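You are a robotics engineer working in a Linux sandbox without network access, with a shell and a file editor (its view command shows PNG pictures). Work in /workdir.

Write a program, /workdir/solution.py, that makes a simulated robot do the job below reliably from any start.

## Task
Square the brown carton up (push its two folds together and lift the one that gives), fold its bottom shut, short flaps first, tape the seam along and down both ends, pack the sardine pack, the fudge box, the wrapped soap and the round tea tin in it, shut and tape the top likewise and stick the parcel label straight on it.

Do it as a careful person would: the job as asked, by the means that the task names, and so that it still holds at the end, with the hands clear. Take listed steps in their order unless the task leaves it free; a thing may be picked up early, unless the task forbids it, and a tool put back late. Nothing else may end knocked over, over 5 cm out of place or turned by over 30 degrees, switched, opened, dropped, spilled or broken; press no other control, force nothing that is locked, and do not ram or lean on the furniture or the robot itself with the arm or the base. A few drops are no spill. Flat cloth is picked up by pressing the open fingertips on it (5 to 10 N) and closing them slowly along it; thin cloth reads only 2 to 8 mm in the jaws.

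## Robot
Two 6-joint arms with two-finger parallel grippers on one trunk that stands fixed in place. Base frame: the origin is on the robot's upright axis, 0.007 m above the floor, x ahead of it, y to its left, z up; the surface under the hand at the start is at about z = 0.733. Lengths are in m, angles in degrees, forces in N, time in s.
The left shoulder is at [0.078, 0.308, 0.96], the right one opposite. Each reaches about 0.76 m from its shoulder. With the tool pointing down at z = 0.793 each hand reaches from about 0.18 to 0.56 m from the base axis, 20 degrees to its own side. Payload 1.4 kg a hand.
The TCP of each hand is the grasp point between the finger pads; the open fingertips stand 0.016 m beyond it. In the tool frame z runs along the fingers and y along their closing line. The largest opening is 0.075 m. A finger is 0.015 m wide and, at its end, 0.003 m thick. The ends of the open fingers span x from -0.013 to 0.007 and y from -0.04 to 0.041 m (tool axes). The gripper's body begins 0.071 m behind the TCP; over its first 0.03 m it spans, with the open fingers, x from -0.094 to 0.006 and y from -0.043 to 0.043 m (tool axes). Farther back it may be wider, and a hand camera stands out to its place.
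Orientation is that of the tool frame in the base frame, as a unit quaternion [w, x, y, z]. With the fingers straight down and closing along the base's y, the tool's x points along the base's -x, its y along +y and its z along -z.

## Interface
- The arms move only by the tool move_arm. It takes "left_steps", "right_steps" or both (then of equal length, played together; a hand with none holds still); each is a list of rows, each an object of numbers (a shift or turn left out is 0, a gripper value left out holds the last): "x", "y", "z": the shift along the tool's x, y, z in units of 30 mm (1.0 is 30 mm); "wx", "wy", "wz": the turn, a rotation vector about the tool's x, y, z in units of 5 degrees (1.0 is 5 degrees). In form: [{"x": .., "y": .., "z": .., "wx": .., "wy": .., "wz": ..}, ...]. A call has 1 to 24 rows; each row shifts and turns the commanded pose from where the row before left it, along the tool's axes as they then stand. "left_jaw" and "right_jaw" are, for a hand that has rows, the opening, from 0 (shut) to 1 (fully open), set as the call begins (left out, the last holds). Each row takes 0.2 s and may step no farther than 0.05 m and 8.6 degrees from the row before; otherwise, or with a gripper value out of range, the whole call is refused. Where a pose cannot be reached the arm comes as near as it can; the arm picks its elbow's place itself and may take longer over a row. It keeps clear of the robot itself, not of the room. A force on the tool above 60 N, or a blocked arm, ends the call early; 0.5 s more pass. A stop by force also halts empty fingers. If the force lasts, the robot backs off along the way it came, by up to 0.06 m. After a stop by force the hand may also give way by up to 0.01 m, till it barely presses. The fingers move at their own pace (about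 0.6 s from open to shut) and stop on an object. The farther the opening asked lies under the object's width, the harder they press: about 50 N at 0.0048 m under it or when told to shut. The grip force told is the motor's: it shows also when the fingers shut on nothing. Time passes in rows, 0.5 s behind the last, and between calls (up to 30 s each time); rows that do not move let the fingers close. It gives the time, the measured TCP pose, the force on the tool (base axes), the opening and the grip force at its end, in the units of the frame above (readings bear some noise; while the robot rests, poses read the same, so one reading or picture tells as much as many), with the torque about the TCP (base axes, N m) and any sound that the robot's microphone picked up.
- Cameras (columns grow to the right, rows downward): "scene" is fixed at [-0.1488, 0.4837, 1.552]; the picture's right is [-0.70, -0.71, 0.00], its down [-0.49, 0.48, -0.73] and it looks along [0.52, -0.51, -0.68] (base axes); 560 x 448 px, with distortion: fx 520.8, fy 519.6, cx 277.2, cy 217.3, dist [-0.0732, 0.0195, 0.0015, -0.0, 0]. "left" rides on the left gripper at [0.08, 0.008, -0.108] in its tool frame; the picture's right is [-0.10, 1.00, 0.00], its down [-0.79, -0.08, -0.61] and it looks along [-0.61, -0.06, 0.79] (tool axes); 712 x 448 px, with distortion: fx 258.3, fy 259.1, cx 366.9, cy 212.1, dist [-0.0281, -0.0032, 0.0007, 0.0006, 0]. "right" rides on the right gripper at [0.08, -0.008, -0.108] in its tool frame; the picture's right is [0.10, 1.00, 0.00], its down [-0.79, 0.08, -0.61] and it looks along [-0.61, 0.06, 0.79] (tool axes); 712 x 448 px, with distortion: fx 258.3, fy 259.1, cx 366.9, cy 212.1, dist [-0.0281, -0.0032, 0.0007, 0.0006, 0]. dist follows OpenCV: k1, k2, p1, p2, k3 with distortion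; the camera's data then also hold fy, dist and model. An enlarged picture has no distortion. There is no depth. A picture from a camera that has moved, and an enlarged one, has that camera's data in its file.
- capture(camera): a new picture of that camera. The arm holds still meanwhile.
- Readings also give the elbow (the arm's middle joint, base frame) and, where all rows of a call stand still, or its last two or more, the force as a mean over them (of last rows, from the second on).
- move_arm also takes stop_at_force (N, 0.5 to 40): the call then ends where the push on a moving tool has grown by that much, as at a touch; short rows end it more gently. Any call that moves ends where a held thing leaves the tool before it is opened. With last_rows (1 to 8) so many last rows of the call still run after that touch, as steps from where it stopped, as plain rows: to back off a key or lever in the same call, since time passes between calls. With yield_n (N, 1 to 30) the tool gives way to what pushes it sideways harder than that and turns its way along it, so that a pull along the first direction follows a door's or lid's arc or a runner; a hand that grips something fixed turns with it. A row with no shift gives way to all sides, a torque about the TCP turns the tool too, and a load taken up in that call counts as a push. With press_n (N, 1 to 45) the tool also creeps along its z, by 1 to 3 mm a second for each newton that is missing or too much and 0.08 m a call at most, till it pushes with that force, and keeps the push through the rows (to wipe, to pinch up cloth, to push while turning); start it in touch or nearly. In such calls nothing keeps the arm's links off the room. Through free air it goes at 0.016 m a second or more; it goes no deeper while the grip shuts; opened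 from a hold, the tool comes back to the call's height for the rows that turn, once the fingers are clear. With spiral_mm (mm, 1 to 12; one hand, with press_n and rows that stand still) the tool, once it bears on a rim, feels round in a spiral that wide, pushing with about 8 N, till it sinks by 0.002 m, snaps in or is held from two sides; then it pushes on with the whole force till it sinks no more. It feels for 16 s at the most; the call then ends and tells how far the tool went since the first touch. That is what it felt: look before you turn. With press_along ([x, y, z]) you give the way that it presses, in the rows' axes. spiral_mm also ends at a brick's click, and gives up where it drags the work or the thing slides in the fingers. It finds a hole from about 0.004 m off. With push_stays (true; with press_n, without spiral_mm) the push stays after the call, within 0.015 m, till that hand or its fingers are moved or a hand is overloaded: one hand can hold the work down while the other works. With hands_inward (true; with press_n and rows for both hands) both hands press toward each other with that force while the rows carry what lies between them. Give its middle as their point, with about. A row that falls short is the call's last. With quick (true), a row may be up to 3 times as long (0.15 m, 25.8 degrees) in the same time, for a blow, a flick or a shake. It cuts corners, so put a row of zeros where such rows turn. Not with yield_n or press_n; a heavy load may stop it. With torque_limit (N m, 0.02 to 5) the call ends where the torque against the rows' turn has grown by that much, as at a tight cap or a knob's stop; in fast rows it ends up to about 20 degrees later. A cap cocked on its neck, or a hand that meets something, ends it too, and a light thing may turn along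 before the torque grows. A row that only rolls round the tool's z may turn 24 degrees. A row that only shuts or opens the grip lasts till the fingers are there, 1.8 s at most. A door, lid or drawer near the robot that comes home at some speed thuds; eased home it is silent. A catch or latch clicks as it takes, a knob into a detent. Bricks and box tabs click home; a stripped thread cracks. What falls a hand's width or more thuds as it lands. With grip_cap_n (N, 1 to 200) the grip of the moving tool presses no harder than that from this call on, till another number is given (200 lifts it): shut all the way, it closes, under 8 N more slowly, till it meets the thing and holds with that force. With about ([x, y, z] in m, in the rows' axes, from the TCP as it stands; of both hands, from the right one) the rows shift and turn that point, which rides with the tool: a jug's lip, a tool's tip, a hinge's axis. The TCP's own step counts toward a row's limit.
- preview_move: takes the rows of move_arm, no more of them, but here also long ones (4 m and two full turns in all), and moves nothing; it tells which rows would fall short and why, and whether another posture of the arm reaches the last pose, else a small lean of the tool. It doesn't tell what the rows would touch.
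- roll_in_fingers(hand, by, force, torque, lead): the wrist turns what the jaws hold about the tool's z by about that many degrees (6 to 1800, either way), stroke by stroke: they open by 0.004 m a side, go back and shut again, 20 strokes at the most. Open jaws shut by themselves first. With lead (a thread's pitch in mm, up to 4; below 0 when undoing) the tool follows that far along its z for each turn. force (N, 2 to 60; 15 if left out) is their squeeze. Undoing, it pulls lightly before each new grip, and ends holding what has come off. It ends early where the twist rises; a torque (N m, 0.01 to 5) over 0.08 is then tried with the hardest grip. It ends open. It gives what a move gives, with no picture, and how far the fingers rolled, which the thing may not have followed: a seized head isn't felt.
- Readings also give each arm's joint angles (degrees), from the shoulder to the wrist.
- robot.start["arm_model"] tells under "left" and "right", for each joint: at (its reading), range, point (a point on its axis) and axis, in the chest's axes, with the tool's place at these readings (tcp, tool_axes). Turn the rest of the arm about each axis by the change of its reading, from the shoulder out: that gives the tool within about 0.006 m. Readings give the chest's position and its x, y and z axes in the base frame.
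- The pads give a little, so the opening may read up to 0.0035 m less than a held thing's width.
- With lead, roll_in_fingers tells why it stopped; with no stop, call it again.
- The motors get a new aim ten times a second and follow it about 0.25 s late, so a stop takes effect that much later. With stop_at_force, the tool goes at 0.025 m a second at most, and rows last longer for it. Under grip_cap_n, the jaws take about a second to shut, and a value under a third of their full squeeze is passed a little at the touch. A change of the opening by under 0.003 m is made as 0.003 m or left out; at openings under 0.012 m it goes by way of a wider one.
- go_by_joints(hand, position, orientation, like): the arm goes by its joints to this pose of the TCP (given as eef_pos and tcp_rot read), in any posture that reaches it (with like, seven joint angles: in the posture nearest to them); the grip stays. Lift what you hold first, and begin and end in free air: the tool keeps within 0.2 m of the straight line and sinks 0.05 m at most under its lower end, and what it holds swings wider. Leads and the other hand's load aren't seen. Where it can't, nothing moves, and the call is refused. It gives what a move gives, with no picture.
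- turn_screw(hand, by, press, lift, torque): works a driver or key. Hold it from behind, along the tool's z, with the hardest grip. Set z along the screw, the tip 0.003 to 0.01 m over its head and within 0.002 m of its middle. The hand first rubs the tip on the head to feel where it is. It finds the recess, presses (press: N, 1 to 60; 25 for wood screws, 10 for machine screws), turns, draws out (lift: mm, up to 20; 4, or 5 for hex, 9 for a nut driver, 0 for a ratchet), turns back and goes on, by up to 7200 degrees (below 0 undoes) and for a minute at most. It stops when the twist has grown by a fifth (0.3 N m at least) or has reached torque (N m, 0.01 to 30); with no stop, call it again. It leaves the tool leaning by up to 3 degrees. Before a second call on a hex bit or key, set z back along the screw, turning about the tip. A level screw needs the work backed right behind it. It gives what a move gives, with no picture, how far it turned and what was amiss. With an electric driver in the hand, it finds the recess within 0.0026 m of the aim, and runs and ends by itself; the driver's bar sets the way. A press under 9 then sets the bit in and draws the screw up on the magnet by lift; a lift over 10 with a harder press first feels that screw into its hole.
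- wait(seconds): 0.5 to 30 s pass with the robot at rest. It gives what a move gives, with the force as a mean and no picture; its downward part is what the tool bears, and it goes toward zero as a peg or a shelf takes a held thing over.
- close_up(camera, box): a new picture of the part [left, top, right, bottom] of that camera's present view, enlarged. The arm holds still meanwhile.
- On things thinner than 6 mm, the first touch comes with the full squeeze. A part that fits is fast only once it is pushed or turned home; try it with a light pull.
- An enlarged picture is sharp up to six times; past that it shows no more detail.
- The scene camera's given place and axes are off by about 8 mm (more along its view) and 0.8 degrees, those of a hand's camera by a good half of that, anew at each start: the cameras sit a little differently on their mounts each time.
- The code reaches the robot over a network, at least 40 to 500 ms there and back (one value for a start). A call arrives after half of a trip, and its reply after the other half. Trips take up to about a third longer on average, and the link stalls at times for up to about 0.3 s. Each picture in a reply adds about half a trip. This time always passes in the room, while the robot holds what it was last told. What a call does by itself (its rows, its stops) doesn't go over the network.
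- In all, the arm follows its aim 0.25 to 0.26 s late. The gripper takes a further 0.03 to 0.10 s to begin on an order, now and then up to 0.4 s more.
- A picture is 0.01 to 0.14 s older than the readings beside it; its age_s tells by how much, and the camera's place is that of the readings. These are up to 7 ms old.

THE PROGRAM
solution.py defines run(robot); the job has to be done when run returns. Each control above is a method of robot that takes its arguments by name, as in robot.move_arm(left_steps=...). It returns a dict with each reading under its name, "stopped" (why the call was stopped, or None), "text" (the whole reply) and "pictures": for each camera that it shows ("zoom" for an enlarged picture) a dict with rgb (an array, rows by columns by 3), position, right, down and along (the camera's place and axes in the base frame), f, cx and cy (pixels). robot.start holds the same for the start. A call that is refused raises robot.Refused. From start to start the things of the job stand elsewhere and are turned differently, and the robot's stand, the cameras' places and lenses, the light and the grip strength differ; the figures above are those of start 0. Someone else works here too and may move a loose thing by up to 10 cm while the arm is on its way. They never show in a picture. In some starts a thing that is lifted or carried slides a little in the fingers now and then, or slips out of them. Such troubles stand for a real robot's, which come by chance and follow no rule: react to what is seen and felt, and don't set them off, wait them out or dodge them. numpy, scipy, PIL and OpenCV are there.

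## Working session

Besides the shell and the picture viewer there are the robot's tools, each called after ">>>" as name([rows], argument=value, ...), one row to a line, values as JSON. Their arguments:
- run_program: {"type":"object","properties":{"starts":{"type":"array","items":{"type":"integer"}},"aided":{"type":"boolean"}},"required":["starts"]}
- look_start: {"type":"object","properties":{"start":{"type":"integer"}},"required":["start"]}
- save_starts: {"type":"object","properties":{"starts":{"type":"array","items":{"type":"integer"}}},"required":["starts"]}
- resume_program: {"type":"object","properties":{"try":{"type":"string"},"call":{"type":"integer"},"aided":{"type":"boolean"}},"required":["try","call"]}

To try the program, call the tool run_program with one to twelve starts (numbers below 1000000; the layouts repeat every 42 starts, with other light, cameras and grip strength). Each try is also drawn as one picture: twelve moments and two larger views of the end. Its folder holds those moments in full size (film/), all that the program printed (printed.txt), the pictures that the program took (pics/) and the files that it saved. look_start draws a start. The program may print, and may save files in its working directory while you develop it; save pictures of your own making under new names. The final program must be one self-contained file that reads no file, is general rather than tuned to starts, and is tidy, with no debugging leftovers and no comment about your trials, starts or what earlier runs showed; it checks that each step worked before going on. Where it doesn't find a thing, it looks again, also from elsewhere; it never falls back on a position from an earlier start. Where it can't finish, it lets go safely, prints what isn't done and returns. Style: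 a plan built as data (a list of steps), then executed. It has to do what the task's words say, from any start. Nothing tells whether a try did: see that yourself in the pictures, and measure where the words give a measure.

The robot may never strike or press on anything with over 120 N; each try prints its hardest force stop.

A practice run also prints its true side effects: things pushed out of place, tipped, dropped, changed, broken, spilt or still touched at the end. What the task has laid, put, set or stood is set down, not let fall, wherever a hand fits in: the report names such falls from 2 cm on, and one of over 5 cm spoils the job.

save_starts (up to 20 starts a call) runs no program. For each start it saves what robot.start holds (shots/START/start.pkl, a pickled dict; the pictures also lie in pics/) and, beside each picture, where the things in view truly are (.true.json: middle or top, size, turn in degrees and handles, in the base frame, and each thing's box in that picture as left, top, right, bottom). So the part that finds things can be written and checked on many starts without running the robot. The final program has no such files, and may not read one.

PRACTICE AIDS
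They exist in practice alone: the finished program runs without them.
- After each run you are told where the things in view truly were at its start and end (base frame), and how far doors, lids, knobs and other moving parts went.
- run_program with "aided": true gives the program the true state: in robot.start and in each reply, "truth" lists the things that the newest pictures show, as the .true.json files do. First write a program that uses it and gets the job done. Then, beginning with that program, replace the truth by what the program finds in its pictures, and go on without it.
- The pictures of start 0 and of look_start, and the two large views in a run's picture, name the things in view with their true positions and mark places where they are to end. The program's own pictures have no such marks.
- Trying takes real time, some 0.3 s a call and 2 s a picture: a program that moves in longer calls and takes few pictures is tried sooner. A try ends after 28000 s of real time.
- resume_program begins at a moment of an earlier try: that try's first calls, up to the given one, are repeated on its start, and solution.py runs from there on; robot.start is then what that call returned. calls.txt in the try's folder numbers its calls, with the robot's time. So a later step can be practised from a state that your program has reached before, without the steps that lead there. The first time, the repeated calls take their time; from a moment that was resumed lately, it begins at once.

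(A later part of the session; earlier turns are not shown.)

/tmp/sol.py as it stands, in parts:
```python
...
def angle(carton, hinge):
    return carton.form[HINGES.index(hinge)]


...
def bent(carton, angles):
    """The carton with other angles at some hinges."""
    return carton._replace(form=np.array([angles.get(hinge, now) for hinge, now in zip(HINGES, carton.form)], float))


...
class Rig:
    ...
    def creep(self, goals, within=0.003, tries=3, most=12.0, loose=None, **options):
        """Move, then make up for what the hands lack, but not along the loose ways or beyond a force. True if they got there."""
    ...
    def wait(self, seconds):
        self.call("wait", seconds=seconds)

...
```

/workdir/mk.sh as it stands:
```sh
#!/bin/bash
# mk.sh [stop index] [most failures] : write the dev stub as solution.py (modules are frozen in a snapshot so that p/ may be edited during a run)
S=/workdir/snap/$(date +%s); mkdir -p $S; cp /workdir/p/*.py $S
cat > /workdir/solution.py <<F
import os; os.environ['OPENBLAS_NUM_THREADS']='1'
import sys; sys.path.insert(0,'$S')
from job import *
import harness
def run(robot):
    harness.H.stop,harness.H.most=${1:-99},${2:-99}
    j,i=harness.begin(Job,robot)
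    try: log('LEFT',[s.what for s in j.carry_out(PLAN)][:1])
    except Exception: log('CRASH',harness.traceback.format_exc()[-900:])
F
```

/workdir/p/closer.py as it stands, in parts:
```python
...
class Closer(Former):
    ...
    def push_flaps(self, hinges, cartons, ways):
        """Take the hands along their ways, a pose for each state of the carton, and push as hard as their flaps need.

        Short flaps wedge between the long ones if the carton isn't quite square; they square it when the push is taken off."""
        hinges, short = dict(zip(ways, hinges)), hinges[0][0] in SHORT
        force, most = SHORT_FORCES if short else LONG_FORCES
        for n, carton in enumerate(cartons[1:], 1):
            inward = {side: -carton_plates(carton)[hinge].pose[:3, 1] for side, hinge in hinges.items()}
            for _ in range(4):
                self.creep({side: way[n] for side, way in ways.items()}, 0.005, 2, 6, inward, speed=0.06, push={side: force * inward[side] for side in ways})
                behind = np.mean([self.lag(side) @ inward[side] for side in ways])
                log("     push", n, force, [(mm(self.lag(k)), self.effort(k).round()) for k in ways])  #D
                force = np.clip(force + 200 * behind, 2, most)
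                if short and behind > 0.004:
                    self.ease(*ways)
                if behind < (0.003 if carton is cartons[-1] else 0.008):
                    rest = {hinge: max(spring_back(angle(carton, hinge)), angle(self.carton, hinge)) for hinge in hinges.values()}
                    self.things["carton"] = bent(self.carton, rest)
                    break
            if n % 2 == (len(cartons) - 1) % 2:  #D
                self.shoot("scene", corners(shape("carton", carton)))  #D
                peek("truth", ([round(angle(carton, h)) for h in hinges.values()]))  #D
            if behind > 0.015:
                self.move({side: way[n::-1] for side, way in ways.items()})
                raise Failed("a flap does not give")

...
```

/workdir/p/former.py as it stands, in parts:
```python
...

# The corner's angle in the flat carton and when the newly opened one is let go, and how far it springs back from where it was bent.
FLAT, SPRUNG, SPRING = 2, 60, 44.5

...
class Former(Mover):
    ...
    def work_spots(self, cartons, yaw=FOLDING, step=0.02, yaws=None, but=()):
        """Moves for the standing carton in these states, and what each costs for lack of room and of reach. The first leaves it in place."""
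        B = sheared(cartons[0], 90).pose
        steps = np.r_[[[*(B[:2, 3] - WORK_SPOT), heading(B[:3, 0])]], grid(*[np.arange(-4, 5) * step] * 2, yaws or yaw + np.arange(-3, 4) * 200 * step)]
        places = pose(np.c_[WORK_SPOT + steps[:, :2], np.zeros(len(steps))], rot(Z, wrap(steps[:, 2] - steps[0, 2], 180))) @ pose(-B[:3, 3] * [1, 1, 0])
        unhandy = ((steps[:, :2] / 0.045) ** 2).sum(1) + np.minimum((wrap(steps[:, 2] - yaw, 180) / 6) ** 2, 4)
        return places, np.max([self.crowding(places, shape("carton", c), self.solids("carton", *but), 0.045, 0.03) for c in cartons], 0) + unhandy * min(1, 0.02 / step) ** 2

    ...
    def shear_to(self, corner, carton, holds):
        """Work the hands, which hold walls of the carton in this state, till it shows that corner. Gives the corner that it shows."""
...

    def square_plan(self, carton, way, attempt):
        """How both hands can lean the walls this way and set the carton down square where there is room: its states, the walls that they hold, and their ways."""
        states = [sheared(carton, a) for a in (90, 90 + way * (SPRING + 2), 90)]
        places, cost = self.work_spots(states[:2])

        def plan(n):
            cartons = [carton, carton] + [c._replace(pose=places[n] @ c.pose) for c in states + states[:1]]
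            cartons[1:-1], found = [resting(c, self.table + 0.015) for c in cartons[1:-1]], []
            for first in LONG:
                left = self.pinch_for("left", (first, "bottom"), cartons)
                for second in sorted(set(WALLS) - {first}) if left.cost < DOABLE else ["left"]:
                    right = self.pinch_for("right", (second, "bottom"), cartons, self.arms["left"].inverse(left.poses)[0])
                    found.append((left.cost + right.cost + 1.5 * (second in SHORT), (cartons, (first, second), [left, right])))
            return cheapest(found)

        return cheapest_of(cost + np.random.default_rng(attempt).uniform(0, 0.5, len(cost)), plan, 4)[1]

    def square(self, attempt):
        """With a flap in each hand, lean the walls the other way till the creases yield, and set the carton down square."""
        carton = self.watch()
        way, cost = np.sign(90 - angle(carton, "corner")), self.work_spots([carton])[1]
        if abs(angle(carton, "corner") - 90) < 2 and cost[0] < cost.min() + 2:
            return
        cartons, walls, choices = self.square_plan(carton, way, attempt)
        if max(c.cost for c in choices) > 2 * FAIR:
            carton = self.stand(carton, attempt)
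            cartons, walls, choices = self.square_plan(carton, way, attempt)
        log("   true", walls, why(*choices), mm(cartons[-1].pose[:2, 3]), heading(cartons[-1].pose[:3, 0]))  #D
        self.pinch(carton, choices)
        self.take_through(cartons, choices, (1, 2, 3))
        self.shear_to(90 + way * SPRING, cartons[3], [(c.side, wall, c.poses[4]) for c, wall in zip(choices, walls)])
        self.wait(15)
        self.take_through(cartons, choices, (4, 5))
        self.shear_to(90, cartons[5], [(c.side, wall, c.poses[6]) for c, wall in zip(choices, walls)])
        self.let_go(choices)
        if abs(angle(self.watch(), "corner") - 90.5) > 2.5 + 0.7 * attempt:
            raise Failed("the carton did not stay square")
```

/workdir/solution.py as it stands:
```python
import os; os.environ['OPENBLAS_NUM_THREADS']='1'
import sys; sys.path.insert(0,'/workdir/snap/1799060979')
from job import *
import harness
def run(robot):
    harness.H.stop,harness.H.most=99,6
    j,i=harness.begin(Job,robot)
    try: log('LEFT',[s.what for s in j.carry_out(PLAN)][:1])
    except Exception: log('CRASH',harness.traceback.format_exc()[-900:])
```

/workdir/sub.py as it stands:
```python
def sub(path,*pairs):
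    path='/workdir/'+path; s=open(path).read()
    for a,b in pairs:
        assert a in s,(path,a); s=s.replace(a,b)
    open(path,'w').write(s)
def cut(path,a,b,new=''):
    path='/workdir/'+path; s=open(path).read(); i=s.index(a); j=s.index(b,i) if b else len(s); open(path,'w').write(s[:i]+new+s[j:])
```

```bash
cd /workdir && cat > /tmp/e.py <<'E'
from sub import *
sub('p/former.py',('''# The corner's angle in the flat carton and when the newly opened one is let go, and how far it springs back from where it was bent.
FLAT, SPRUNG, SPRING = 2, 60, 44.5''','''# The corner's angle in the flat carton, when the newly opened one is let go, and from where it springs back to square.
FLAT, SPRUNG, OVERBENT = 2, 60, 135.5'''),
('def square_plan(self, carton, way, attempt):','def square_plan(self, carton, attempt):'),('lean the walls this way and','lean the walls over and'),
('(90, 90 + way * (SPRING + 2), 90)','(90, OVERBENT + 2, 92)'),
('way, cost = np.sign(90 - angle(carton, "corner")), self.work_spots([carton])[1]','cost = self.work_spots([carton])[1]'),
('self.square_plan(carton, way, attempt)','self.square_plan(carton, attempt)'),('self.shear_to(90 + way * SPRING,','self.shear_to(OVERBENT,'),
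('self.wait(15)','self.wait(30)'),('self.shear_to(90, cartons[5]','self.shear_to(92, cartons[5]'),('> 2.5 + 0.7 * attempt','> 3 + 0.7 * attempt'))
sub('p/closer.py',('for _ in range(4):\n                self.creep({side: way[n]','for _ in range(5):\n                self.creep({side: way[n]'))
E
PYTHONPATH=. python3 /tmp/e.py; grep -n SPRING p/*.py; cd t; python3 smoke.py square; cd ..; ./mk.sh 99 6
```

```text
square ok; square ok; 
```

>>> run_program(starts=[1,9,5,10,3,6,11,12], aided=true)

```text
start 1: the program ran to its end; ended at 2314 s after 1313 calls; force stops 0; side effects: gift fudge was dropped, not set down; fudge box was let fall 18 cm into its place; picture: runs/092_start1/film.png
truly, at the start (base frame, m): brown carton middle [0.404, -0.28, 0.744], turned -116.0 degrees; sardine pack middle [0.44, 0.077, 0.756], turned -23.0 degrees; brown carton inside top [0.364, -0.26, 0.83], turned -116.0 degrees; fudge box middle [0.346, 0.187, 0.761], turned 84.0 degrees; wrapped soap middle [0.427, -0.027, 0.756], turned -56.0 degrees; round tea tin middle [0.299, -0.038, 0.761], turned 50.0 degrees; parcel label middle [0.562, 0.005, 0.817], turned -112.0 degrees; brown carton left bottom flap middle [0.339, -0.208, 0.751], turned to 0.0 degrees (shut 90.0, open 0.0); brown carton front bottom flap middle [0.32, -0.238, 0.744], turned to 0.0 degrees (shut 90.0, open 0.0); brown carton left wall middle [0.42, -0.248, 0.751], turned to 2.0 degrees (shut 90.0, open 0.0); brown carton left top flap middle [0.5, -0.288, 0.751], turned to 0.0 degrees (shut 90.0, open 0.0); brown carton back bottom flap middle [0.245, -0.391, 0.754], turned to 0.0 degrees (shut 90.0, open 0.0); brown carton front top flap middle [0.488, -0.321, 0.744], turned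 to 0.0 degrees (shut 90.0, open 0.0); brown carton back wall middle [0.329, -0.432, 0.754], turned to 178.0 degrees (shut 90.0, open 0.0); brown carton back top flap middle [0.413, -0.474, 0.754], turned to 0.0 degrees (shut 90.0, open 0.0); label feeder middle [0.586, -0.005, 0.779], turned -112.0 degrees
truly, at the end (base frame, m): brown carton middle [0.471, -0.171, 0.794], turned -52.0 degrees; parcel label middle [0.404, -0.229, 0.847], turned -142.0 degrees; brown carton back top flap middle [0.372, -0.256, 0.845], turned to 90.2 degrees (shut 90.0, open 0.0); brown carton back wall middle [0.338, -0.283, 0.794], turned to 92.3 degrees (shut 90.0, open 0.0); brown carton right top flap middle [0.452, -0.29, 0.841], turned to 89.9 degrees (shut 90.0, open 0.0); brown carton left top flap middle [0.357, -0.164, 0.841], turned to 89.9 degrees (shut 90.0, open 0.0); brown carton left wall middle [0.329, -0.131, 0.794], turned to 87.7 degrees (shut 90.0, open 0.0); brown carton right wall middle [0.48, -0.323, 0.794], turned to 87.7 degrees (shut 90.0, open 0.0); brown carton front top flap middle [0.437, -0.197, 0.845], turned to 90.2 degrees (shut 90.0, open 0.0); blue tape gun middle [0.289, -0.651, 0.771], turned 12.0 degrees; label feeder middle [0.586, -0.005, 0.779], turned -112.0 degrees
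truly, parts that move: brown carton left bottom flap turns from 90 (shut) to 0 (open) degrees: 0 at the start, -2 to 138.6 on the way, 89.7 at the end; brown carton front bottom flap turns from 90 (shut) to 0 (open) degrees: 0 at the start, 0 to 90.3 on the way, 90 at the end; brown carton left wall turns from 90 (shut) to 0 (open) degrees: 2 at the start, 2 to 134.6 on the way, 87.7 at the end; brown carton left top flap turns from 90 (shut) to 0 (open) degrees: 0 at the start, -0.8 to 123 on the way, 89.9 at the end; brown carton back bottom flap turns from 90 (shut) to 0 (open) degrees: 0 at the start, -8.3 to 90.3 on the way, 90.1 at the end; brown carton front top flap turns from 90 (shut) to 0 (open) degrees: 0 at the start, -0.1 to 90.3 on the way, 90.2 at the end; brown carton back wall turns from 90 (shut) to 0 (open) degrees: 178 at the start, 45.4 to 178 on the way, 92.3 at the end; brown carton back top flap turns from 90 (shut) to 0 (open) degrees: 0 at the start, -11.9 to 90.3 on the way, 90.2 at the end

start 9: the program ran to its end; ended at 1913 s after 1417 calls; force stops 0; side effects: none; picture: runs/092_start9/film.png
truly, at the start (base frame, m): brown carton middle [0.442, -0.023, 0.742], turned -98.0 degrees; sardine pack middle [0.343, 0.222, 0.754], turned -174.0 degrees; brown carton inside top [0.398, -0.016, 0.829], turned -98.0 degrees; fudge box middle [0.32, 0.341, 0.76], turned 26.0 degrees; wrapped soap middle [0.438, 0.256, 0.755], turned -89.0 degrees; round tea tin middle [0.519, 0.308, 0.76], turned -158.0 degrees; parcel label middle [0.58, 0.167, 0.815], turned -56.0 degrees; brown carton front bottom flap middle [0.349, -0.01, 0.742], turned to 0.0 degrees (shut 90.0, open 0.0); brown carton left bottom flap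 middle [0.358, 0.025, 0.749], turned to 0.0 degrees (shut 90.0, open 0.0); brown carton back bottom flap middle [0.325, -0.178, 0.752], turned to 0.0 degrees (shut 90.0, open 0.0); brown carton right bottom flap middle [0.324, -0.213, 0.745], turned to -0.0 degrees (shut 90.0, open 0.0); brown carton left wall middle [0.447, 0.012, 0.749], turned to 2.0 degrees (shut 90.0, open 0.0); brown carton back wall middle [0.418, -0.191, 0.752], turned to 178.0 degrees (shut 90.0, open 0.0); brown carton right wall middle [0.413, -0.226, 0.745], turned to 2.0 degrees (shut 90.0, open 0.0); label feeder middle [0.601, 0.181, 0.778], turned -56.0 degrees; brown carton front top flap middle [0.535, -0.036, 0.742], turned to 0.0 degrees (shut 90.0, open 0.0)
truly, at the end (base frame, m): brown carton middle [0.478, -0.145, 0.793], turned -54.0 degrees; parcel label middle [0.412, -0.193, 0.845], turned -144.0 degrees; brown carton back top flap middle [0.374, -0.223, 0.843], turned to 90.1 degrees (shut 90.0, open 0.0); brown carton back wall middle [0.339, -0.249, 0.793], turned to 90.7 degrees (shut 90.0, open 0.0); brown carton right top flap middle [0.455, -0.26, 0.84], turned to 89.9 degrees (shut 90.0, open 0.0); brown carton left top flap middle [0.363, -0.133, 0.84], turned to 89.9 degrees (shut 90.0, open 0.0); brown carton left wall middle [0.337, -0.098, 0.793], turned to 89.3 degrees (shut 90.0, open 0.0); brown carton right wall middle [0.481, -0.295, 0.793], turned to 89.3 degrees (shut 90.0, open 0.0); brown carton front top flap middle [0.443, -0.17, 0.843], turned to 90.1 degrees (shut 90.0, open 0.0); label feeder middle [0.601, 0.181, 0.778], turned -56.0 degrees; blue tape gun middle [0.532, -0.525, 0.769], turned 39.0 degrees; carton leaflet middle [0.726,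 -0.145, 0.873], turned -90.0 degrees
truly, parts that move: brown carton front bottom flap turns from 90 (shut) to 0 (open) degrees: 0 at the start, 0 to 90.3 on the way, 90 at the end; brown carton left bottom flap turns from 90 (shut) to 0 (open) degrees: 0 at the start, -1.1 to 139.5 on the way, 89.7 at the end; brown carton back bottom flap turns from 90 (shut) to 0 (open) degrees: 0 at the start, -16 to 90.3 on the way, 90 at the end; brown carton right bottom flap turns from 90 (shut) to 0 (open) degrees: -0 at the start, -1.2 to 131.5 on the way, 89.7 at the end; brown carton left wall turns from 90 (shut) to 0 (open) degrees: 2 at the start, 2 to 135 on the way, 89.3 at the end; brown carton back wall turns from 90 (shut) to 0 (open) degrees: 178 at the start, 45 to 178 on the way, 90.7 at the end; brown carton right wall turns from 90 (shut) to 0 (open) degrees: 2 at the start, 2 to 135 on the way, 89.3 at the end; brown carton front top flap turns from 90 (shut) to 0 (open) degrees: 0 at the start, -0.9 to 90.3 on the way, 90.1 at the end

start 5: the program ran to its end; ended at 2253 s after 1534 calls; force stops 0; side effects: none; picture: runs/092_start5/film.png
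truly, at the start (base frame, m): brown carton middle [0.559, -0.234, 0.747], turned -107.0 degrees; sardine pack middle [0.446, 0.19, 0.76], turned -41.0 degrees; brown carton inside top [0.516, -0.221, 0.834], turned -107.0 degrees; fudge box middle [0.443, 0.029, 0.763], turned -14.0 degrees; wrapped soap middle [0.576, 0.091, 0.76], turned 36.0 degrees; round tea tin middle [0.576, -0.055, 0.765], turned -117.0 degrees; parcel label middle [0.689, -0.034, 0.821], turned -107.0 degrees; brown carton front bottom flap middle [0.469, -0.206, 0.747], turned to 0.0 degrees (shut 90.0, open 0.0); brown carton left bottom flap middle [0.483, -0.174, 0.754], turned to 0.0 degrees (shut 90.0, open 0.0); brown carton back bottom flap middle [0.42, -0.369, 0.757], turned to 0.0 degrees (shut 90.0, open 0.0); brown carton left wall middle [0.569, -0.2, 0.754], turned to 2.0 degrees (shut 90.0, open 0.0); brown carton back wall middle [0.509, -0.396, 0.757], turned to 178.0 degrees (shut 90.0, open 0.0); brown carton left top flap middle [0.655, -0.227, 0.754], turned to 0.0 degrees (shut 90.0, open 0.0); brown carton front top flap middle [0.649, -0.261, 0.747], turned to 0.0 degrees (shut 90.0, open 0.0); brown carton back top flap middle [0.599, -0.424, 0.757], turned to 0.0 degrees (shut 90.0, open 0.0)
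truly, at the end (base frame, m): brown carton middle [0.517, -0.158, 0.798], turned -51.0 degrees; parcel label middle [0.451, -0.216, 0.85], turned -141.0 degrees; brown carton back top flap middle [0.417, -0.241, 0.848], turned to 90.2 degrees (shut 90.0, open 0.0); brown carton back wall middle [0.383, -0.268, 0.798], turned to 90.9 degrees (shut 90.0, open 0.0); brown carton right top flap middle [0.499, -0.275, 0.845], turned to 89.9 degrees (shut 90.0, open 0.0); brown carton left top flap middle [0.401, -0.151, 0.845], turned to 89.9 degrees (shut 90.0, open 0.0); brown carton left wall middle [0.374, -0.118, 0.798], turned to 89.1 degrees (shut 90.0, open 0.0); brown carton right wall middle [0.526, -0.308, 0.798], turned to 89.1 degrees (shut 90.0, open 0.0); brown carton front top flap middle [0.483, -0.185, 0.848], turned to 90.2 degrees (shut 90.0, open 0.0); blue tape gun middle [0.362, -0.69, 0.774], turned 16.0 degrees; label feeder middle [0.714, -0.042, 0.783], turned -107.0 degrees
truly, parts that move: brown carton front bottom flap turns from 90 (shut) to 0 (open) degrees: 0 at the start, 0 to 90.3 on the way, 90 at the end; brown carton left bottom flap turns from 90 (shut) to 0 (open) degrees: 0 at the start, -1.9 to 139.5 on the way, 89.7 at the end; brown carton back bottom flap turns from 90 (shut) to 0 (open) degrees: 0 at the start, -6.9 to 90.3 on the way, 90 at the end; brown carton left wall turns from 90 (shut) to 0 (open) degrees: 2 at the start, 2 to 135 on the way, 89.1 at the end; brown carton back wall turns from 90 (shut) to 0 (open) degrees: 178 at the start, 45 to 178 on the way, 90.9 at the end; brown carton left top flap turns from 90 (shut) to 0 (open) degrees: 0 at the start, -0.1 to 120 on the way, 89.9 at the end; brown carton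 front top flap turns from 90 (shut) to 0 (open) degrees: 0 at the start, -2 to 90.3 on the way, 90.2 at the end; brown carton back top flap turns from 90 (shut) to 0 (open) degrees: 0 at the start, -0.2 to 90.3 on the way, 90.2 at the end
Could not fold the long bottom flaps: a pose was out of reach.

start 10: the program ran to its end; ended at 1121 s after 752 calls; force stops 0; side effects: none; picture: runs/092_start10/film.png
truly, at the start (base frame, m): brown carton middle [0.467, -0.163, 0.742], turned -55.0 degrees; sardine pack middle [0.395, 0.126, 0.755], turned 79.0 degrees; brown carton inside top [0.43, -0.188, 0.829], turned -55.0 degrees; fudge box middle [0.271, 0.103, 0.758], turned 62.0 degrees; wrapped soap middle [0.321, 0.257, 0.755], turned 180.0 degrees; round tea tin middle [0.405, 0.012, 0.761], turned 96.0 degrees; parcel label middle [0.517, 0.122, 0.816], turned -54.0 degrees; brown carton left bottom flap middle [0.373, -0.186, 0.749], turned to 0.0 degrees (shut 90.0, open 0.0); brown carton front bottom flap middle [0.39, -0.217, 0.742], turned to 0.0 degrees (shut 90.0, open 0.0); brown carton left wall middle [0.447, -0.134, 0.749], turned to 2.0 degrees (shut 90.0, open 0.0); brown carton left top flap middle [0.52, -0.082, 0.749], turned to 0.0 degrees (shut 90.0, open 0.0); brown carton front top flap middle [0.544, -0.109, 0.742], turned to 0.0 degrees (shut 90.0, open 0.0); brown carton back bottom flap middle [0.488, -0.356, 0.752], turned to 0.0 degrees (shut 90.0, open 0.0); brown carton back wall middle [0.565, -0.302, 0.752], turned to 178.0 degrees (shut 90.0, open 0.0); brown carton right bottom flap middle [0.511, -0.382, 0.745], turned to -0.0 degrees (shut 90.0, open 0.0); brown carton back top flap middle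 [0.641, -0.248, 0.752], turned to 0.0 degrees (shut 90.0, open 0.0)
truly, at the end (base frame, m): brown carton middle [0.316, -0.212, 0.877], turned -53.0 degrees; sardine pack middle [0.395, 0.126, 0.755], turned 79.0 degrees; fudge box middle [0.271, 0.104, 0.758], turned 62.0 degrees; wrapped soap middle [0.321, 0.257, 0.755], turned 180.0 degrees; round tea tin middle [0.229, 0.031, 0.761], turned 146.0 degrees; parcel label middle [0.517, 0.122, 0.816], turned -54.0 degrees; brown carton front bottom flap middle [0.343, -0.191, 0.954], turned to 52.8 degrees (shut 90.0, open 0.0); brown carton right bottom flap middle [0.435, -0.224, 0.925], turned to 88.6 degrees (shut 90.0, open 0.0); brown carton right wall middle [0.46, -0.26, 0.877], turned to 88.0 degrees (shut 90.0, open 0.0); brown carton front top flap middle [0.316, -0.211, 0.783], turned to 0.9 degrees (shut 90.0, open 0.0); brown carton back bottom flap middle [0.435, -0.13, 0.96], turned to 41.4 degrees (shut 90.0, open 0.0); brown carton left bottom flap middle [0.339, -0.1, 0.925], turned to 88.8 degrees (shut 90.0, open 0.0); brown carton right top flap middle [0.459, -0.259, 0.787], turned to 0.8 degrees (shut 90.0, open 0.0); brown carton back wall middle [0.458, -0.112, 0.877], turned to 92.0 degrees (shut 90.0, open 0.0); label feeder middle [0.538, 0.138, 0.778], turned -54.0 degrees
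truly, parts that move: brown carton left bottom flap turns from 90 (shut) to 0 (open) degrees: 0 at the start, 0 to 138.7 on the way, 88.8 at the end; brown carton front bottom flap turns from 90 (shut) to 0 (open) degrees: 0 at the start, -1.9 to 90.3 on the way, 52.8 at the end; brown carton left wall turns from 90 (shut) to 0 (open) degrees: 2 at the start, 2 to 135 on the way, 88 at the end; brown carton left top flap turns from 90 (shut) to 0 (open) degrees: 0 at the start, 0 to 0.5 on the way, 0.5 at the end; brown carton front top flap turns from 90 (shut) to 0 (open) degrees: 0 at the start, -0.8 to 1.6 on the way, 0.9 at the end; brown carton back bottom flap turns from 90 (shut) to 0 (open) degrees: 0 at the start, -7.3 to 73.3 on the way, 41.4 at the end; brown carton back wall turns from 90 (shut) to 0 (open) degrees: 178 at the start, 45 to 178 on the way, 92 at the end; brown carton right bottom flap turns from 90 (shut) to 0 (open) degrees: -0 at the start, -0.4 to 133.4 on the way, 88.6 at the end
Could not fold the long bottom flaps: a pose was out of reach.
Could not fold the long bottom flaps: a pose was out of reach.
Could not fold the long bottom flaps: the long flaps sprang back too far.
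Could not tape the bottom: stopped in row 5 (right hand): the held thing left the tool; the commanded pose is now the measured one.
Could not tape the bottom: the tape gun is nowhere in sight.
Could not tape the bottom: the tape gun is nowhere in sight.

start 3: the program ran to its end; ended at 1196 s after 867 calls; force stops 0; side effects: none; picture: runs/092_start3/film.png
truly, at the start (base frame, m): brown carton middle [0.308, -0.283, 0.743], turned -82.0 degrees; sardine pack middle [0.36, 0.131, 0.754], turned 136.0 degrees; brown carton inside top [0.264, -0.289, 0.83], turned -82.0 degrees; fudge box middle [0.373, -0.08, 0.759], turned -121.0 degrees; wrapped soap middle [0.287, -0.016, 0.755], turned 72.0 degrees; round tea tin middle [0.508, 0.089, 0.76], turned -80.0 degrees; parcel label middle [0.537, -0.078, 0.816], turned -112.0 degrees; brown carton left bottom flap middle [0.214, -0.26, 0.75], turned to 0.0 degrees (shut 90.0, open 0.0); brown carton front bottom flap middle [0.215, -0.295, 0.743], turned to 0.0 degrees (shut 90.0, open 0.0); brown carton left wall middle [0.303, -0.248, 0.75], turned to 2.0 degrees (shut 90.0, open 0.0); brown carton back bottom flap middle [0.238, -0.464, 0.753], turned to 0.0 degrees (shut 90.0, open 0.0); brown carton left top flap middle [0.392, -0.236, 0.75], turned to 0.0 degrees (shut 90.0, open 0.0); brown carton back wall middle [0.331, -0.451, 0.753], turned to 178.0 degrees (shut 90.0, open 0.0); brown carton front top flap middle [0.401, -0.27, 0.743], turned to 0.0 degrees (shut 90.0, open 0.0); brown carton right bottom flap middle [0.247, -0.498, 0.746], turned to -0.0 degrees (shut 90.0, open 0.0); brown carton right wall middle [0.336, -0.486, 0.746], turned to 2.0 degrees (shut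 90.0, open 0.0)
truly, at the end (base frame, m): brown carton middle [0.322, -0.279, 0.878], turned -47.0 degrees; sardine pack middle [0.36, 0.131, 0.754], turned 136.0 degrees; brown carton inside top [0.385, -0.22, 0.922], turned -47.0 degrees; fudge box middle [0.441, 0.029, 0.759], turned -45.0 degrees; wrapped soap middle [0.296, 0.051, 0.755], turned 135.0 degrees; parcel label middle [0.537, -0.078, 0.816], turned -112.0 degrees; brown carton front bottom flap middle [0.353, -0.25, 0.928], turned to 90.3 degrees (shut 90.0, open 0.0); brown carton left bottom flap middle [0.333, -0.165, 0.924], turned to 90.0 degrees (shut 90.0, open 0.0); brown carton right bottom flap middle [0.441, -0.279, 0.924], turned to 90.0 degrees (shut 90.0, open 0.0); brown carton back bottom flap middle [0.421, -0.194, 0.928], turned to 90.3 degrees (shut 90.0, open 0.0); brown carton left wall middle [0.304, -0.132, 0.878], turned to 88.3 degrees (shut 90.0, open 0.0); brown carton front top flap middle [0.323, -0.278, 0.784], turned to 1.9 degrees (shut 90.0, open 0.0); brown carton right wall middle [0.47, -0.311, 0.878], turned to 88.3 degrees (shut 90.0, open 0.0); brown carton back wall middle [0.452, -0.165, 0.878], turned to 91.7 degrees (shut 90.0, open 0.0); brown carton left top flap middle [0.305, -0.133, 0.788], turned to 1.1 degrees (shut 90.0, open 0.0); brown carton right top flap middle [0.469, -0.311, 0.788], turned to 0.8 degrees (shut 90.0, open 0.0)
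truly, parts that move: brown carton left bottom flap turns from 90 (shut) to 0 (open) degrees: 0 at the start, -0.2 to 137.9 on the way, 90 at the end; brown carton front bottom flap turns from 90 (shut) to 0 (open) degrees: 0 at the start, -1.5 to 90.3 on the way, 90.3 at the end; brown carton left wall turns from 90 (shut) to 0 (open) degrees: 2 at the start, 2 to 134.9 on the way, 88.3 at the end; brown carton back bottom flap turns from 90 (shut) to 0 (open) degrees: 0 at the start, -17.5 to 90.3 on the way, 90.3 at the end; brown carton left top flap turns from 90 (shut) to 0 (open) degrees: 0 at the start, -1.3 to 1.3 on the way, 1.1 at the end; brown carton back wall turns from 90 (shut) to 0 (open) degrees: 178 at the start, 45.1 to 178 on the way, 91.7 at the end; brown carton front top flap turns from 90 (shut) to 0 (open) degrees: 0 at the start, -0.1 to 2.7 on the way, 1.9 at the end; brown carton right bottom flap turns from 90 (shut) to 0 (open) degrees: -0 at the start, -1.2 to 133.9 on the way, 90 at the end
Could not lay the flat carton handy: stopped in row 11 (left hand): the held thing left the tool; the commanded pose is now the measured one.
Could not tape the bottom: the right hand was held up.
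Could not tape the bottom: the tape gun's roller left its way.
Could not tape the bottom: the tape gun's roller left its way.
Could not tape the bottom: the tape gun's roller left its way.

start 6: the program ran to its end; ended at 1808 s after 1462 calls; force stops 0; side effects: none; picture: runs/092_start6/film.png
truly, at the start (base frame, m): brown carton middle [0.413, -0.276, 0.75], turned -107.0 degrees; sardine pack middle [0.362, 0.154, 0.761], turned -134.0 degrees; brown carton inside top [0.37, -0.263, 0.837], turned -107.0 degrees; fudge box middle [0.269, 0.027, 0.765], turned 44.0 degrees; wrapped soap middle [0.384, -0.047, 0.762], turned 175.0 degrees; round tea tin middle [0.589, 0.156, 0.768], turned 154.0 degrees; parcel label middle [0.556, 0.017, 0.824], turned -100.0 degrees; brown carton front bottom flap middle [0.323, -0.249, 0.75], turned to 0.0 degrees (shut 90.0, open 0.0); brown carton left bottom flap middle [0.337, -0.216, 0.757], turned to 0.0 degrees (shut 90.0, open 0.0); brown carton left wall middle [0.423, -0.243, 0.757], turned to 2.0 degrees (shut 90.0, open 0.0); brown carton back bottom flap middle [0.274, -0.411, 0.76], turned to 0.0 degrees (shut 90.0, open 0.0); brown carton back wall middle [0.364, -0.439, 0.76], turned to 178.0 degrees (shut 90.0, open 0.0); brown carton left top flap middle [0.509, -0.269, 0.757], turned to 0.0 degrees (shut 90.0, open 0.0); brown carton front top flap middle [0.503, -0.303, 0.75], turned to 0.0 degrees (shut 90.0, open 0.0); brown carton back top flap middle [0.453, -0.466, 0.76], turned to 0.0 degrees (shut 90.0, open 0.0); blue tape gun middle [0.504, -0.599, 0.777], turned -7.0 degrees
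truly, at the end (base frame, m): brown carton middle [0.48, -0.151, 0.801], turned -55.0 degrees; parcel label middle [0.413, -0.2, 0.853], turned -144.0 degrees; brown carton back top flap middle [0.374, -0.227, 0.851], turned to 90.2 degrees (shut 90.0, open 0.0); brown carton right top flap middle [0.455, -0.266, 0.848], turned to 89.9 degrees (shut 90.0, open 0.0); brown carton back wall middle [0.339, -0.252, 0.801], turned to 90.3 degrees (shut 90.0, open 0.0); brown carton right wall middle [0.48, -0.301, 0.801], turned to 89.7 degrees (shut 90.0, open 0.0); brown carton front top flap middle [0.445, -0.176, 0.851], turned to 90.2 degrees (shut 90.0, open 0.0); brown carton left top flap middle [0.364, -0.137, 0.848], turned to 89.9 degrees (shut 90.0, open 0.0); brown carton left wall middle [0.339, -0.102, 0.801], turned to 89.7 degrees (shut 90.0, open 0.0); blue tape gun middle [0.498, -0.597, 0.777], turned -5.0 degrees; label feeder middle [0.582, 0.012, 0.786], turned -100.0 degrees
truly, parts that move: brown carton front bottom flap turns from 90 (shut) to 0 (open) degrees: 0 at the start, -4.5 to 90.3 on the way, 90 at the end; brown carton left bottom flap turns from 90 (shut) to 0 (open) degrees: 0 at the start, -1.5 to 138.5 on the way, 89.7 at the end; brown carton left wall turns from 90 (shut) to 0 (open) degrees: 2 at the start, 2 to 134.7 on the way, 89.7 at the end; brown carton back bottom flap turns from 90 (shut) to 0 (open) degrees: 0 at the start, -8.3 to 90.3 on the way, 90 at the end; brown carton back wall turns from 90 (shut) to 0 (open) degrees: 178 at the start, 45.3 to 178 on the way, 90.3 at the end; brown carton left top flap turns from 90 (shut) to 0 (open) degrees: 0 at the start, -0.6 to 112.7 on the way, 89.9 at the end; brown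 carton front top flap turns from 90 (shut) to 0 (open) degrees: 0 at the start, -0.6 to 90.3 on the way, 90.2 at the end; brown carton back top flap turns from 90 (shut) to 0 (open) degrees: 0 at the start, -0.4 to 90.3 on the way, 90.2 at the end

start 11: the program ran to its end; ended at 779 s after 524 calls; force stops 0; side effects: none; picture: runs/092_start11/film.png
truly, at the start (base frame, m): sardine pack middle [0.382, 0.255, 0.746], turned -39.0 degrees; brown carton inside top [0.455, -0.103, 0.82], turned -84.0 degrees; fudge box middle [0.406, 0.13, 0.75], turned -41.0 degrees; wrapped soap middle [0.509, 0.232, 0.745], turned 94.0 degrees; round tea tin middle [0.312, 0.078, 0.751], turned 33.0 degrees; parcel label middle [0.598, 0.173, 0.807], turned -84.0 degrees; brown carton left bottom flap middle [0.406, -0.072, 0.741], turned to 0.0 degrees (shut 90.0, open 0.0); brown carton front bottom flap middle [0.406, -0.108, 0.734], turned to 0.0 degrees (shut 90.0, open 0.0); brown carton left wall middle [0.496, -0.063, 0.741], turned to 2.0 degrees (shut 90.0, open 0.0); brown carton back bottom flap middle [0.423, -0.277, 0.744], turned to 0.0 degrees (shut 90.0, open 0.0); brown carton right bottom flap middle [0.43, -0.311, 0.737], turned to -0.0 degrees (shut 90.0, open 0.0); brown carton back wall middle [0.516, -0.267, 0.744], turned to 178.0 degrees (shut 90.0, open 0.0); brown carton left top flap middle [0.585, -0.054, 0.741], turned to 0.0 degrees (shut 90.0, open 0.0); brown carton front top flap middle [0.592, -0.089, 0.734], turned to 0.0 degrees (shut 90.0, open 0.0); brown carton right wall middle [0.519, -0.303, 0.737], turned to 2.0 degrees (shut 90.0, open 0.0); label feeder middle [0.624, 0.175, 0.769], turned -84.0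 degrees
truly, at the end (base frame, m): brown carton middle [0.378, -0.238, 0.868], turned -47.0 degrees; sardine pack middle [0.382, 0.255, 0.746], turned -39.0 degrees; fudge box middle [0.406, 0.131, 0.75], turned -40.0 degrees; wrapped soap middle [0.509, 0.232, 0.745], turned 94.0 degrees; round tea tin middle [0.312, 0.078, 0.751], turned 33.0 degrees; parcel label middle [0.598, 0.173, 0.807], turned -84.0 degrees; brown carton front bottom flap middle [0.404, -0.215, 0.945], turned to 53.2 degrees (shut 90.0, open 0.0); brown carton right bottom flap middle [0.499, -0.238, 0.916], turned to 88.9 degrees (shut 90.0, open 0.0); brown carton front top flap middle [0.379, -0.238, 0.775], turned to 0.4 degrees (shut 90.0, open 0.0); brown carton left bottom flap middle [0.389, -0.125, 0.916], turned to 88.9 degrees (shut 90.0, open 0.0); brown carton right wall middle [0.527, -0.271, 0.868], turned to 87.7 degrees (shut 90.0, open 0.0); brown carton back bottom flap middle [0.485, -0.148, 0.946], turned to 52.0 degrees (shut 90.0, open 0.0); brown carton left wall middle [0.361, -0.092, 0.868], turned to 87.7 degrees (shut 90.0, open 0.0); brown carton right top flap middle [0.527, -0.271, 0.779], turned to -0.1 degrees (shut 90.0, open 0.0); brown carton back wall middle [0.51, -0.125, 0.868], turned to 92.3 degrees (shut 90.0, open 0.0); brown carton left top flap middle [0.361, -0.092, 0.779], turned to 0.1 degrees (shut 90.0, open 0.0)
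truly, parts that move: brown carton left bottom flap turns from 90 (shut) to 0 (open) degrees: 0 at the start, -2.1 to 138.2 on the way, 88.9 at the end; brown carton front bottom flap turns from 90 (shut) to 0 (open) degrees: 0 at the start, -0.2 to 90.3 on the way, 53.2 at the end; brown carton left wall turns from 90 (shut) to 0 (open) degrees: 2 at the start, 2 to 135 on the way, 87.7 at the end; brown carton back bottom flap turns from 90 (shut) to 0 (open) degrees: 0 at the start, -18.4 to 90.3 on the way, 52 at the end; brown carton right bottom flap turns from 90 (shut) to 0 (open) degrees: -0 at the start, -1.1 to 130.3 on the way, 88.9 at the end; brown carton back wall turns from 90 (shut) to 0 (open) degrees: 178 at the start, 45 to 178 on the way, 92.3 at the end; brown carton left top flap turns from 90 (shut) to 0 (open) degrees: 0 at the start, 0 to 0.1 on the way, 0.1 at the end; brown carton front top flap turns from 90 (shut) to 0 (open) degrees: 0 at the start, -0.2 to 1.6 on the way, 0.4 at the end
Could not tape the bottom: the right hand lacks reach or room.
Could not tape the bottom: the right hand lacks reach or room.
Could not tape the bottom: the right hand lacks reach or room.
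Could not tape the bottom: the right hand lacks reach or room.

start 12: the program ran to its end; ended at 2164 s after 1341 calls; force stops 0; side effects: none; picture: runs/092_start12/film.png
truly, at the start (base frame, m): brown carton middle [0.45, -0.292, 0.74], turned -93.0 degrees; sardine pack middle [0.309, 0.103, 0.751], turned 137.0 degrees; brown carton inside top [0.406, -0.29, 0.826], turned -93.0 degrees; fudge box middle [0.313, -0.04, 0.757], turned -48.0 degrees; wrapped soap middle [0.425, 0.195, 0.753], turned 130.0 degrees; round tea tin middle [0.413, 0.091, 0.757], turned -66.0 degrees; parcel label middle [0.573, 0.008, 0.813], turned -104.0 degrees; brown carton left bottom flap middle [0.362, -0.253, 0.747], turned to 0.0 degrees (shut 90.0, open 0.0); brown carton front bottom flap middle [0.357, -0.288, 0.74], turned to 0.0 degrees (shut 90.0, open 0.0); brown carton left wall middle [0.452, -0.257, 0.747], turned to 2.0 degrees (shut 90.0, open 0.0); brown carton back bottom flap middle [0.348, -0.457, 0.749], turned to 0.0 degrees (shut 90.0, open 0.0); brown carton back wall middle [0.442, -0.462, 0.749], turned to 178.0 degrees (shut 90.0, open 0.0); brown carton left top flap middle [0.542, -0.262, 0.747], turned to 0.0 degrees (shut 90.0, open 0.0); brown carton front top flap middle [0.544, -0.297, 0.74], turned to 0.0 degrees (shut 90.0, open 0.0); brown carton back top flap middle [0.535, -0.467, 0.749], turned to 0.0 degrees (shut 90.0, open 0.0)
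truly, at the end (base frame, m): brown carton middle [0.487, -0.035, 0.79], turned -22.0 degrees; parcel label middle [0.458, -0.123, 0.843], turned -112.0 degrees; brown carton back top flap middle [0.439, -0.156, 0.841], turned to 90.2 degrees (shut 90.0, open 0.0); brown carton back wall middle [0.423, -0.196, 0.79], turned to 90.0 degrees (shut 90.0, open 0.0); brown carton right top flap middle [0.528, -0.144, 0.837], turned to 90.0 degrees (shut 90.0, open 0.0); brown carton left top flap middle [0.382, -0.087, 0.837], turned to 90.0 degrees (shut 90.0, open 0.0); brown carton left wall middle [0.341, -0.071, 0.79], turned to 90.0 degrees (shut 90.0, open 0.0); brown carton front top flap middle [0.471, -0.075, 0.841], turned to 90.3 degrees (shut 90.0, open 0.0); brown carton right wall middle [0.568, -0.16, 0.79], turned to 90.0 degrees (shut 90.0, open 0.0); label feeder middle [0.598, 0.002, 0.775], turned -104.0 degrees; blue tape gun middle [0.438, -0.685, 0.767], turned 21.0 degrees
truly, parts that move: brown carton left bottom flap turns from 90 (shut) to 0 (open) degrees: 0 at the start, -1.7 to 139.9 on the way, 89.7 at the end; brown carton front bottom flap turns from 90 (shut) to 0 (open) degrees: 0 at the start, -2.7 to 90.3 on the way, 90 at the end; brown carton left wall turns from 90 (shut) to 0 (open) degrees: 2 at the start, 2 to 135 on the way, 90 at the end; brown carton back bottom flap turns from 90 (shut) to 0 (open) degrees: 0 at the start, -7.9 to 90.3 on the way, 90 at the end; brown carton back wall turns from 90 (shut) to 0 (open) degrees: 178 at the start, 45 to 178 on the way, 90 at the end; brown carton left top flap turns from 90 (shut) to 0 (open) degrees: 0 at the start, -1.7 to 118.3 on the way, 90 at the end; brown carton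 front top flap turns from 90 (shut) to 0 (open) degrees: 0 at the start, -1.9 to 90.3 on the way, 90.3 at the end; brown carton back top flap turns from 90 (shut) to 0 (open) degrees: 0 at the start, 0 to 90.3 on the way, 90.2 at the end
```

```bash
cd /workdir; ls; wc -l p/*.py; cat mk.sh; cat g.sh; cat s.py | head -60
```

```text
L.sh
build.py
dev_solution.py
dry.py
g.sh
l.sh
mk.sh
ov.py
p
pic.py
pics
runs
s.py
sh.py
shots
snap
solution.py
src
start0
sub.py
t
tile.py
top.py
v
   137 p/arms.py
   235 p/closer.py
   401 p/former.py
   119 p/geometry.py
   178 p/handler.py
    83 p/harness.py
   115 p/job.py
   128 p/labeller.py
   115 p/models.py
   180 p/mover.py
    98 p/packer.py
   201 p/planner.py
   244 p/rig.py
   250 p/sight.py
   137 p/survey.py
   159 p/taper.py
    19 p/trace_dev.py
   100 p/turner.py
  2899 total
#!/bin/bash
# mk.sh [stop index] [most failures] : write the dev stub as solution.py (modules are frozen in a snapshot so that p/ may be edited during a run)
S=/workdir/snap/$(date +%s); mkdir -p $S; cp /workdir/p/*.py $S
cat > /workdir/solution.py <<F
import os; os.environ['OPENBLAS_NUM_THREADS']='1'
import sys; sys.path.insert(0,'$S')
from job import *
import harness
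def run(robot):
    harness.H.stop,harness.H.most=${1:-99},${2:-99}
    j,i=harness.begin(Job,robot)
    try: log('LEFT',[s.what for s in j.carry_out(PLAN)][:1])
    except Exception: log('CRASH',harness.traceback.format_exc()[-900:])
F
#!/bin/bash
# g.sh RUN START FROM TO : compact log lines of calls FROM..TO
awk -v a=$3 -v b=$4 '$1>=a && $1<=b' /workdir/runs/$1_start$2/log.txt | sed 's/ top \[-*[01] -*[01] -*[01] -*[01]\]//; s/ bot \[-*[01] -*[01] -*[01] -*[01]\]//; s/ pitch -*[01]\b//; s/-0\b\([^.]\)/0\1/g; s/   */ /g; s/ roll 0//; s/ roll -*180//; s/ bot \[90 90 90 90\]//; s/ pack\b//; s/ box\b//; s/wrapped //; s/tea //; s/ \[\(-*[01] \)\{8\}-*[01]\]//; s/seen carton/see/' | cut -c1-${W:-190}
# s.py [run] : compact summary of a multi-start run
import sys,glob,re
N=sys.argv[1] if len(sys.argv)>1 else sorted(glob.glob('/workdir/runs/*'))[-1].split('/')[-1][:3]
for R in sorted(glob.glob(f'/workdir/runs/{N}*'),key=lambda r:int(r.split('start')[-1])):
    out=[];steps=[];last=''
    for l in open(R+'/log.txt'):
        l=re.sub(r'\s+',' ',l).strip(); w=l.split()
        if len(w)>2 and w[1]=='STEP': steps.append(f'{w[2]}@{w[0]}'); last=' '.join(w[3:])
        elif re.search(r'FAILED|AND |CRASH|HEARD| call |Error|^File',l): out.append('   '+l.replace('call move_arm None','').replace('call move_arm','')[:170])
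    print('==',R.split('_')[-1],' '.join(steps[-int(sys.argv[2]) if len(sys.argv)>2 else -3:]),last); print(*out[:14],sep='\n',end='\n' if out else '')
```

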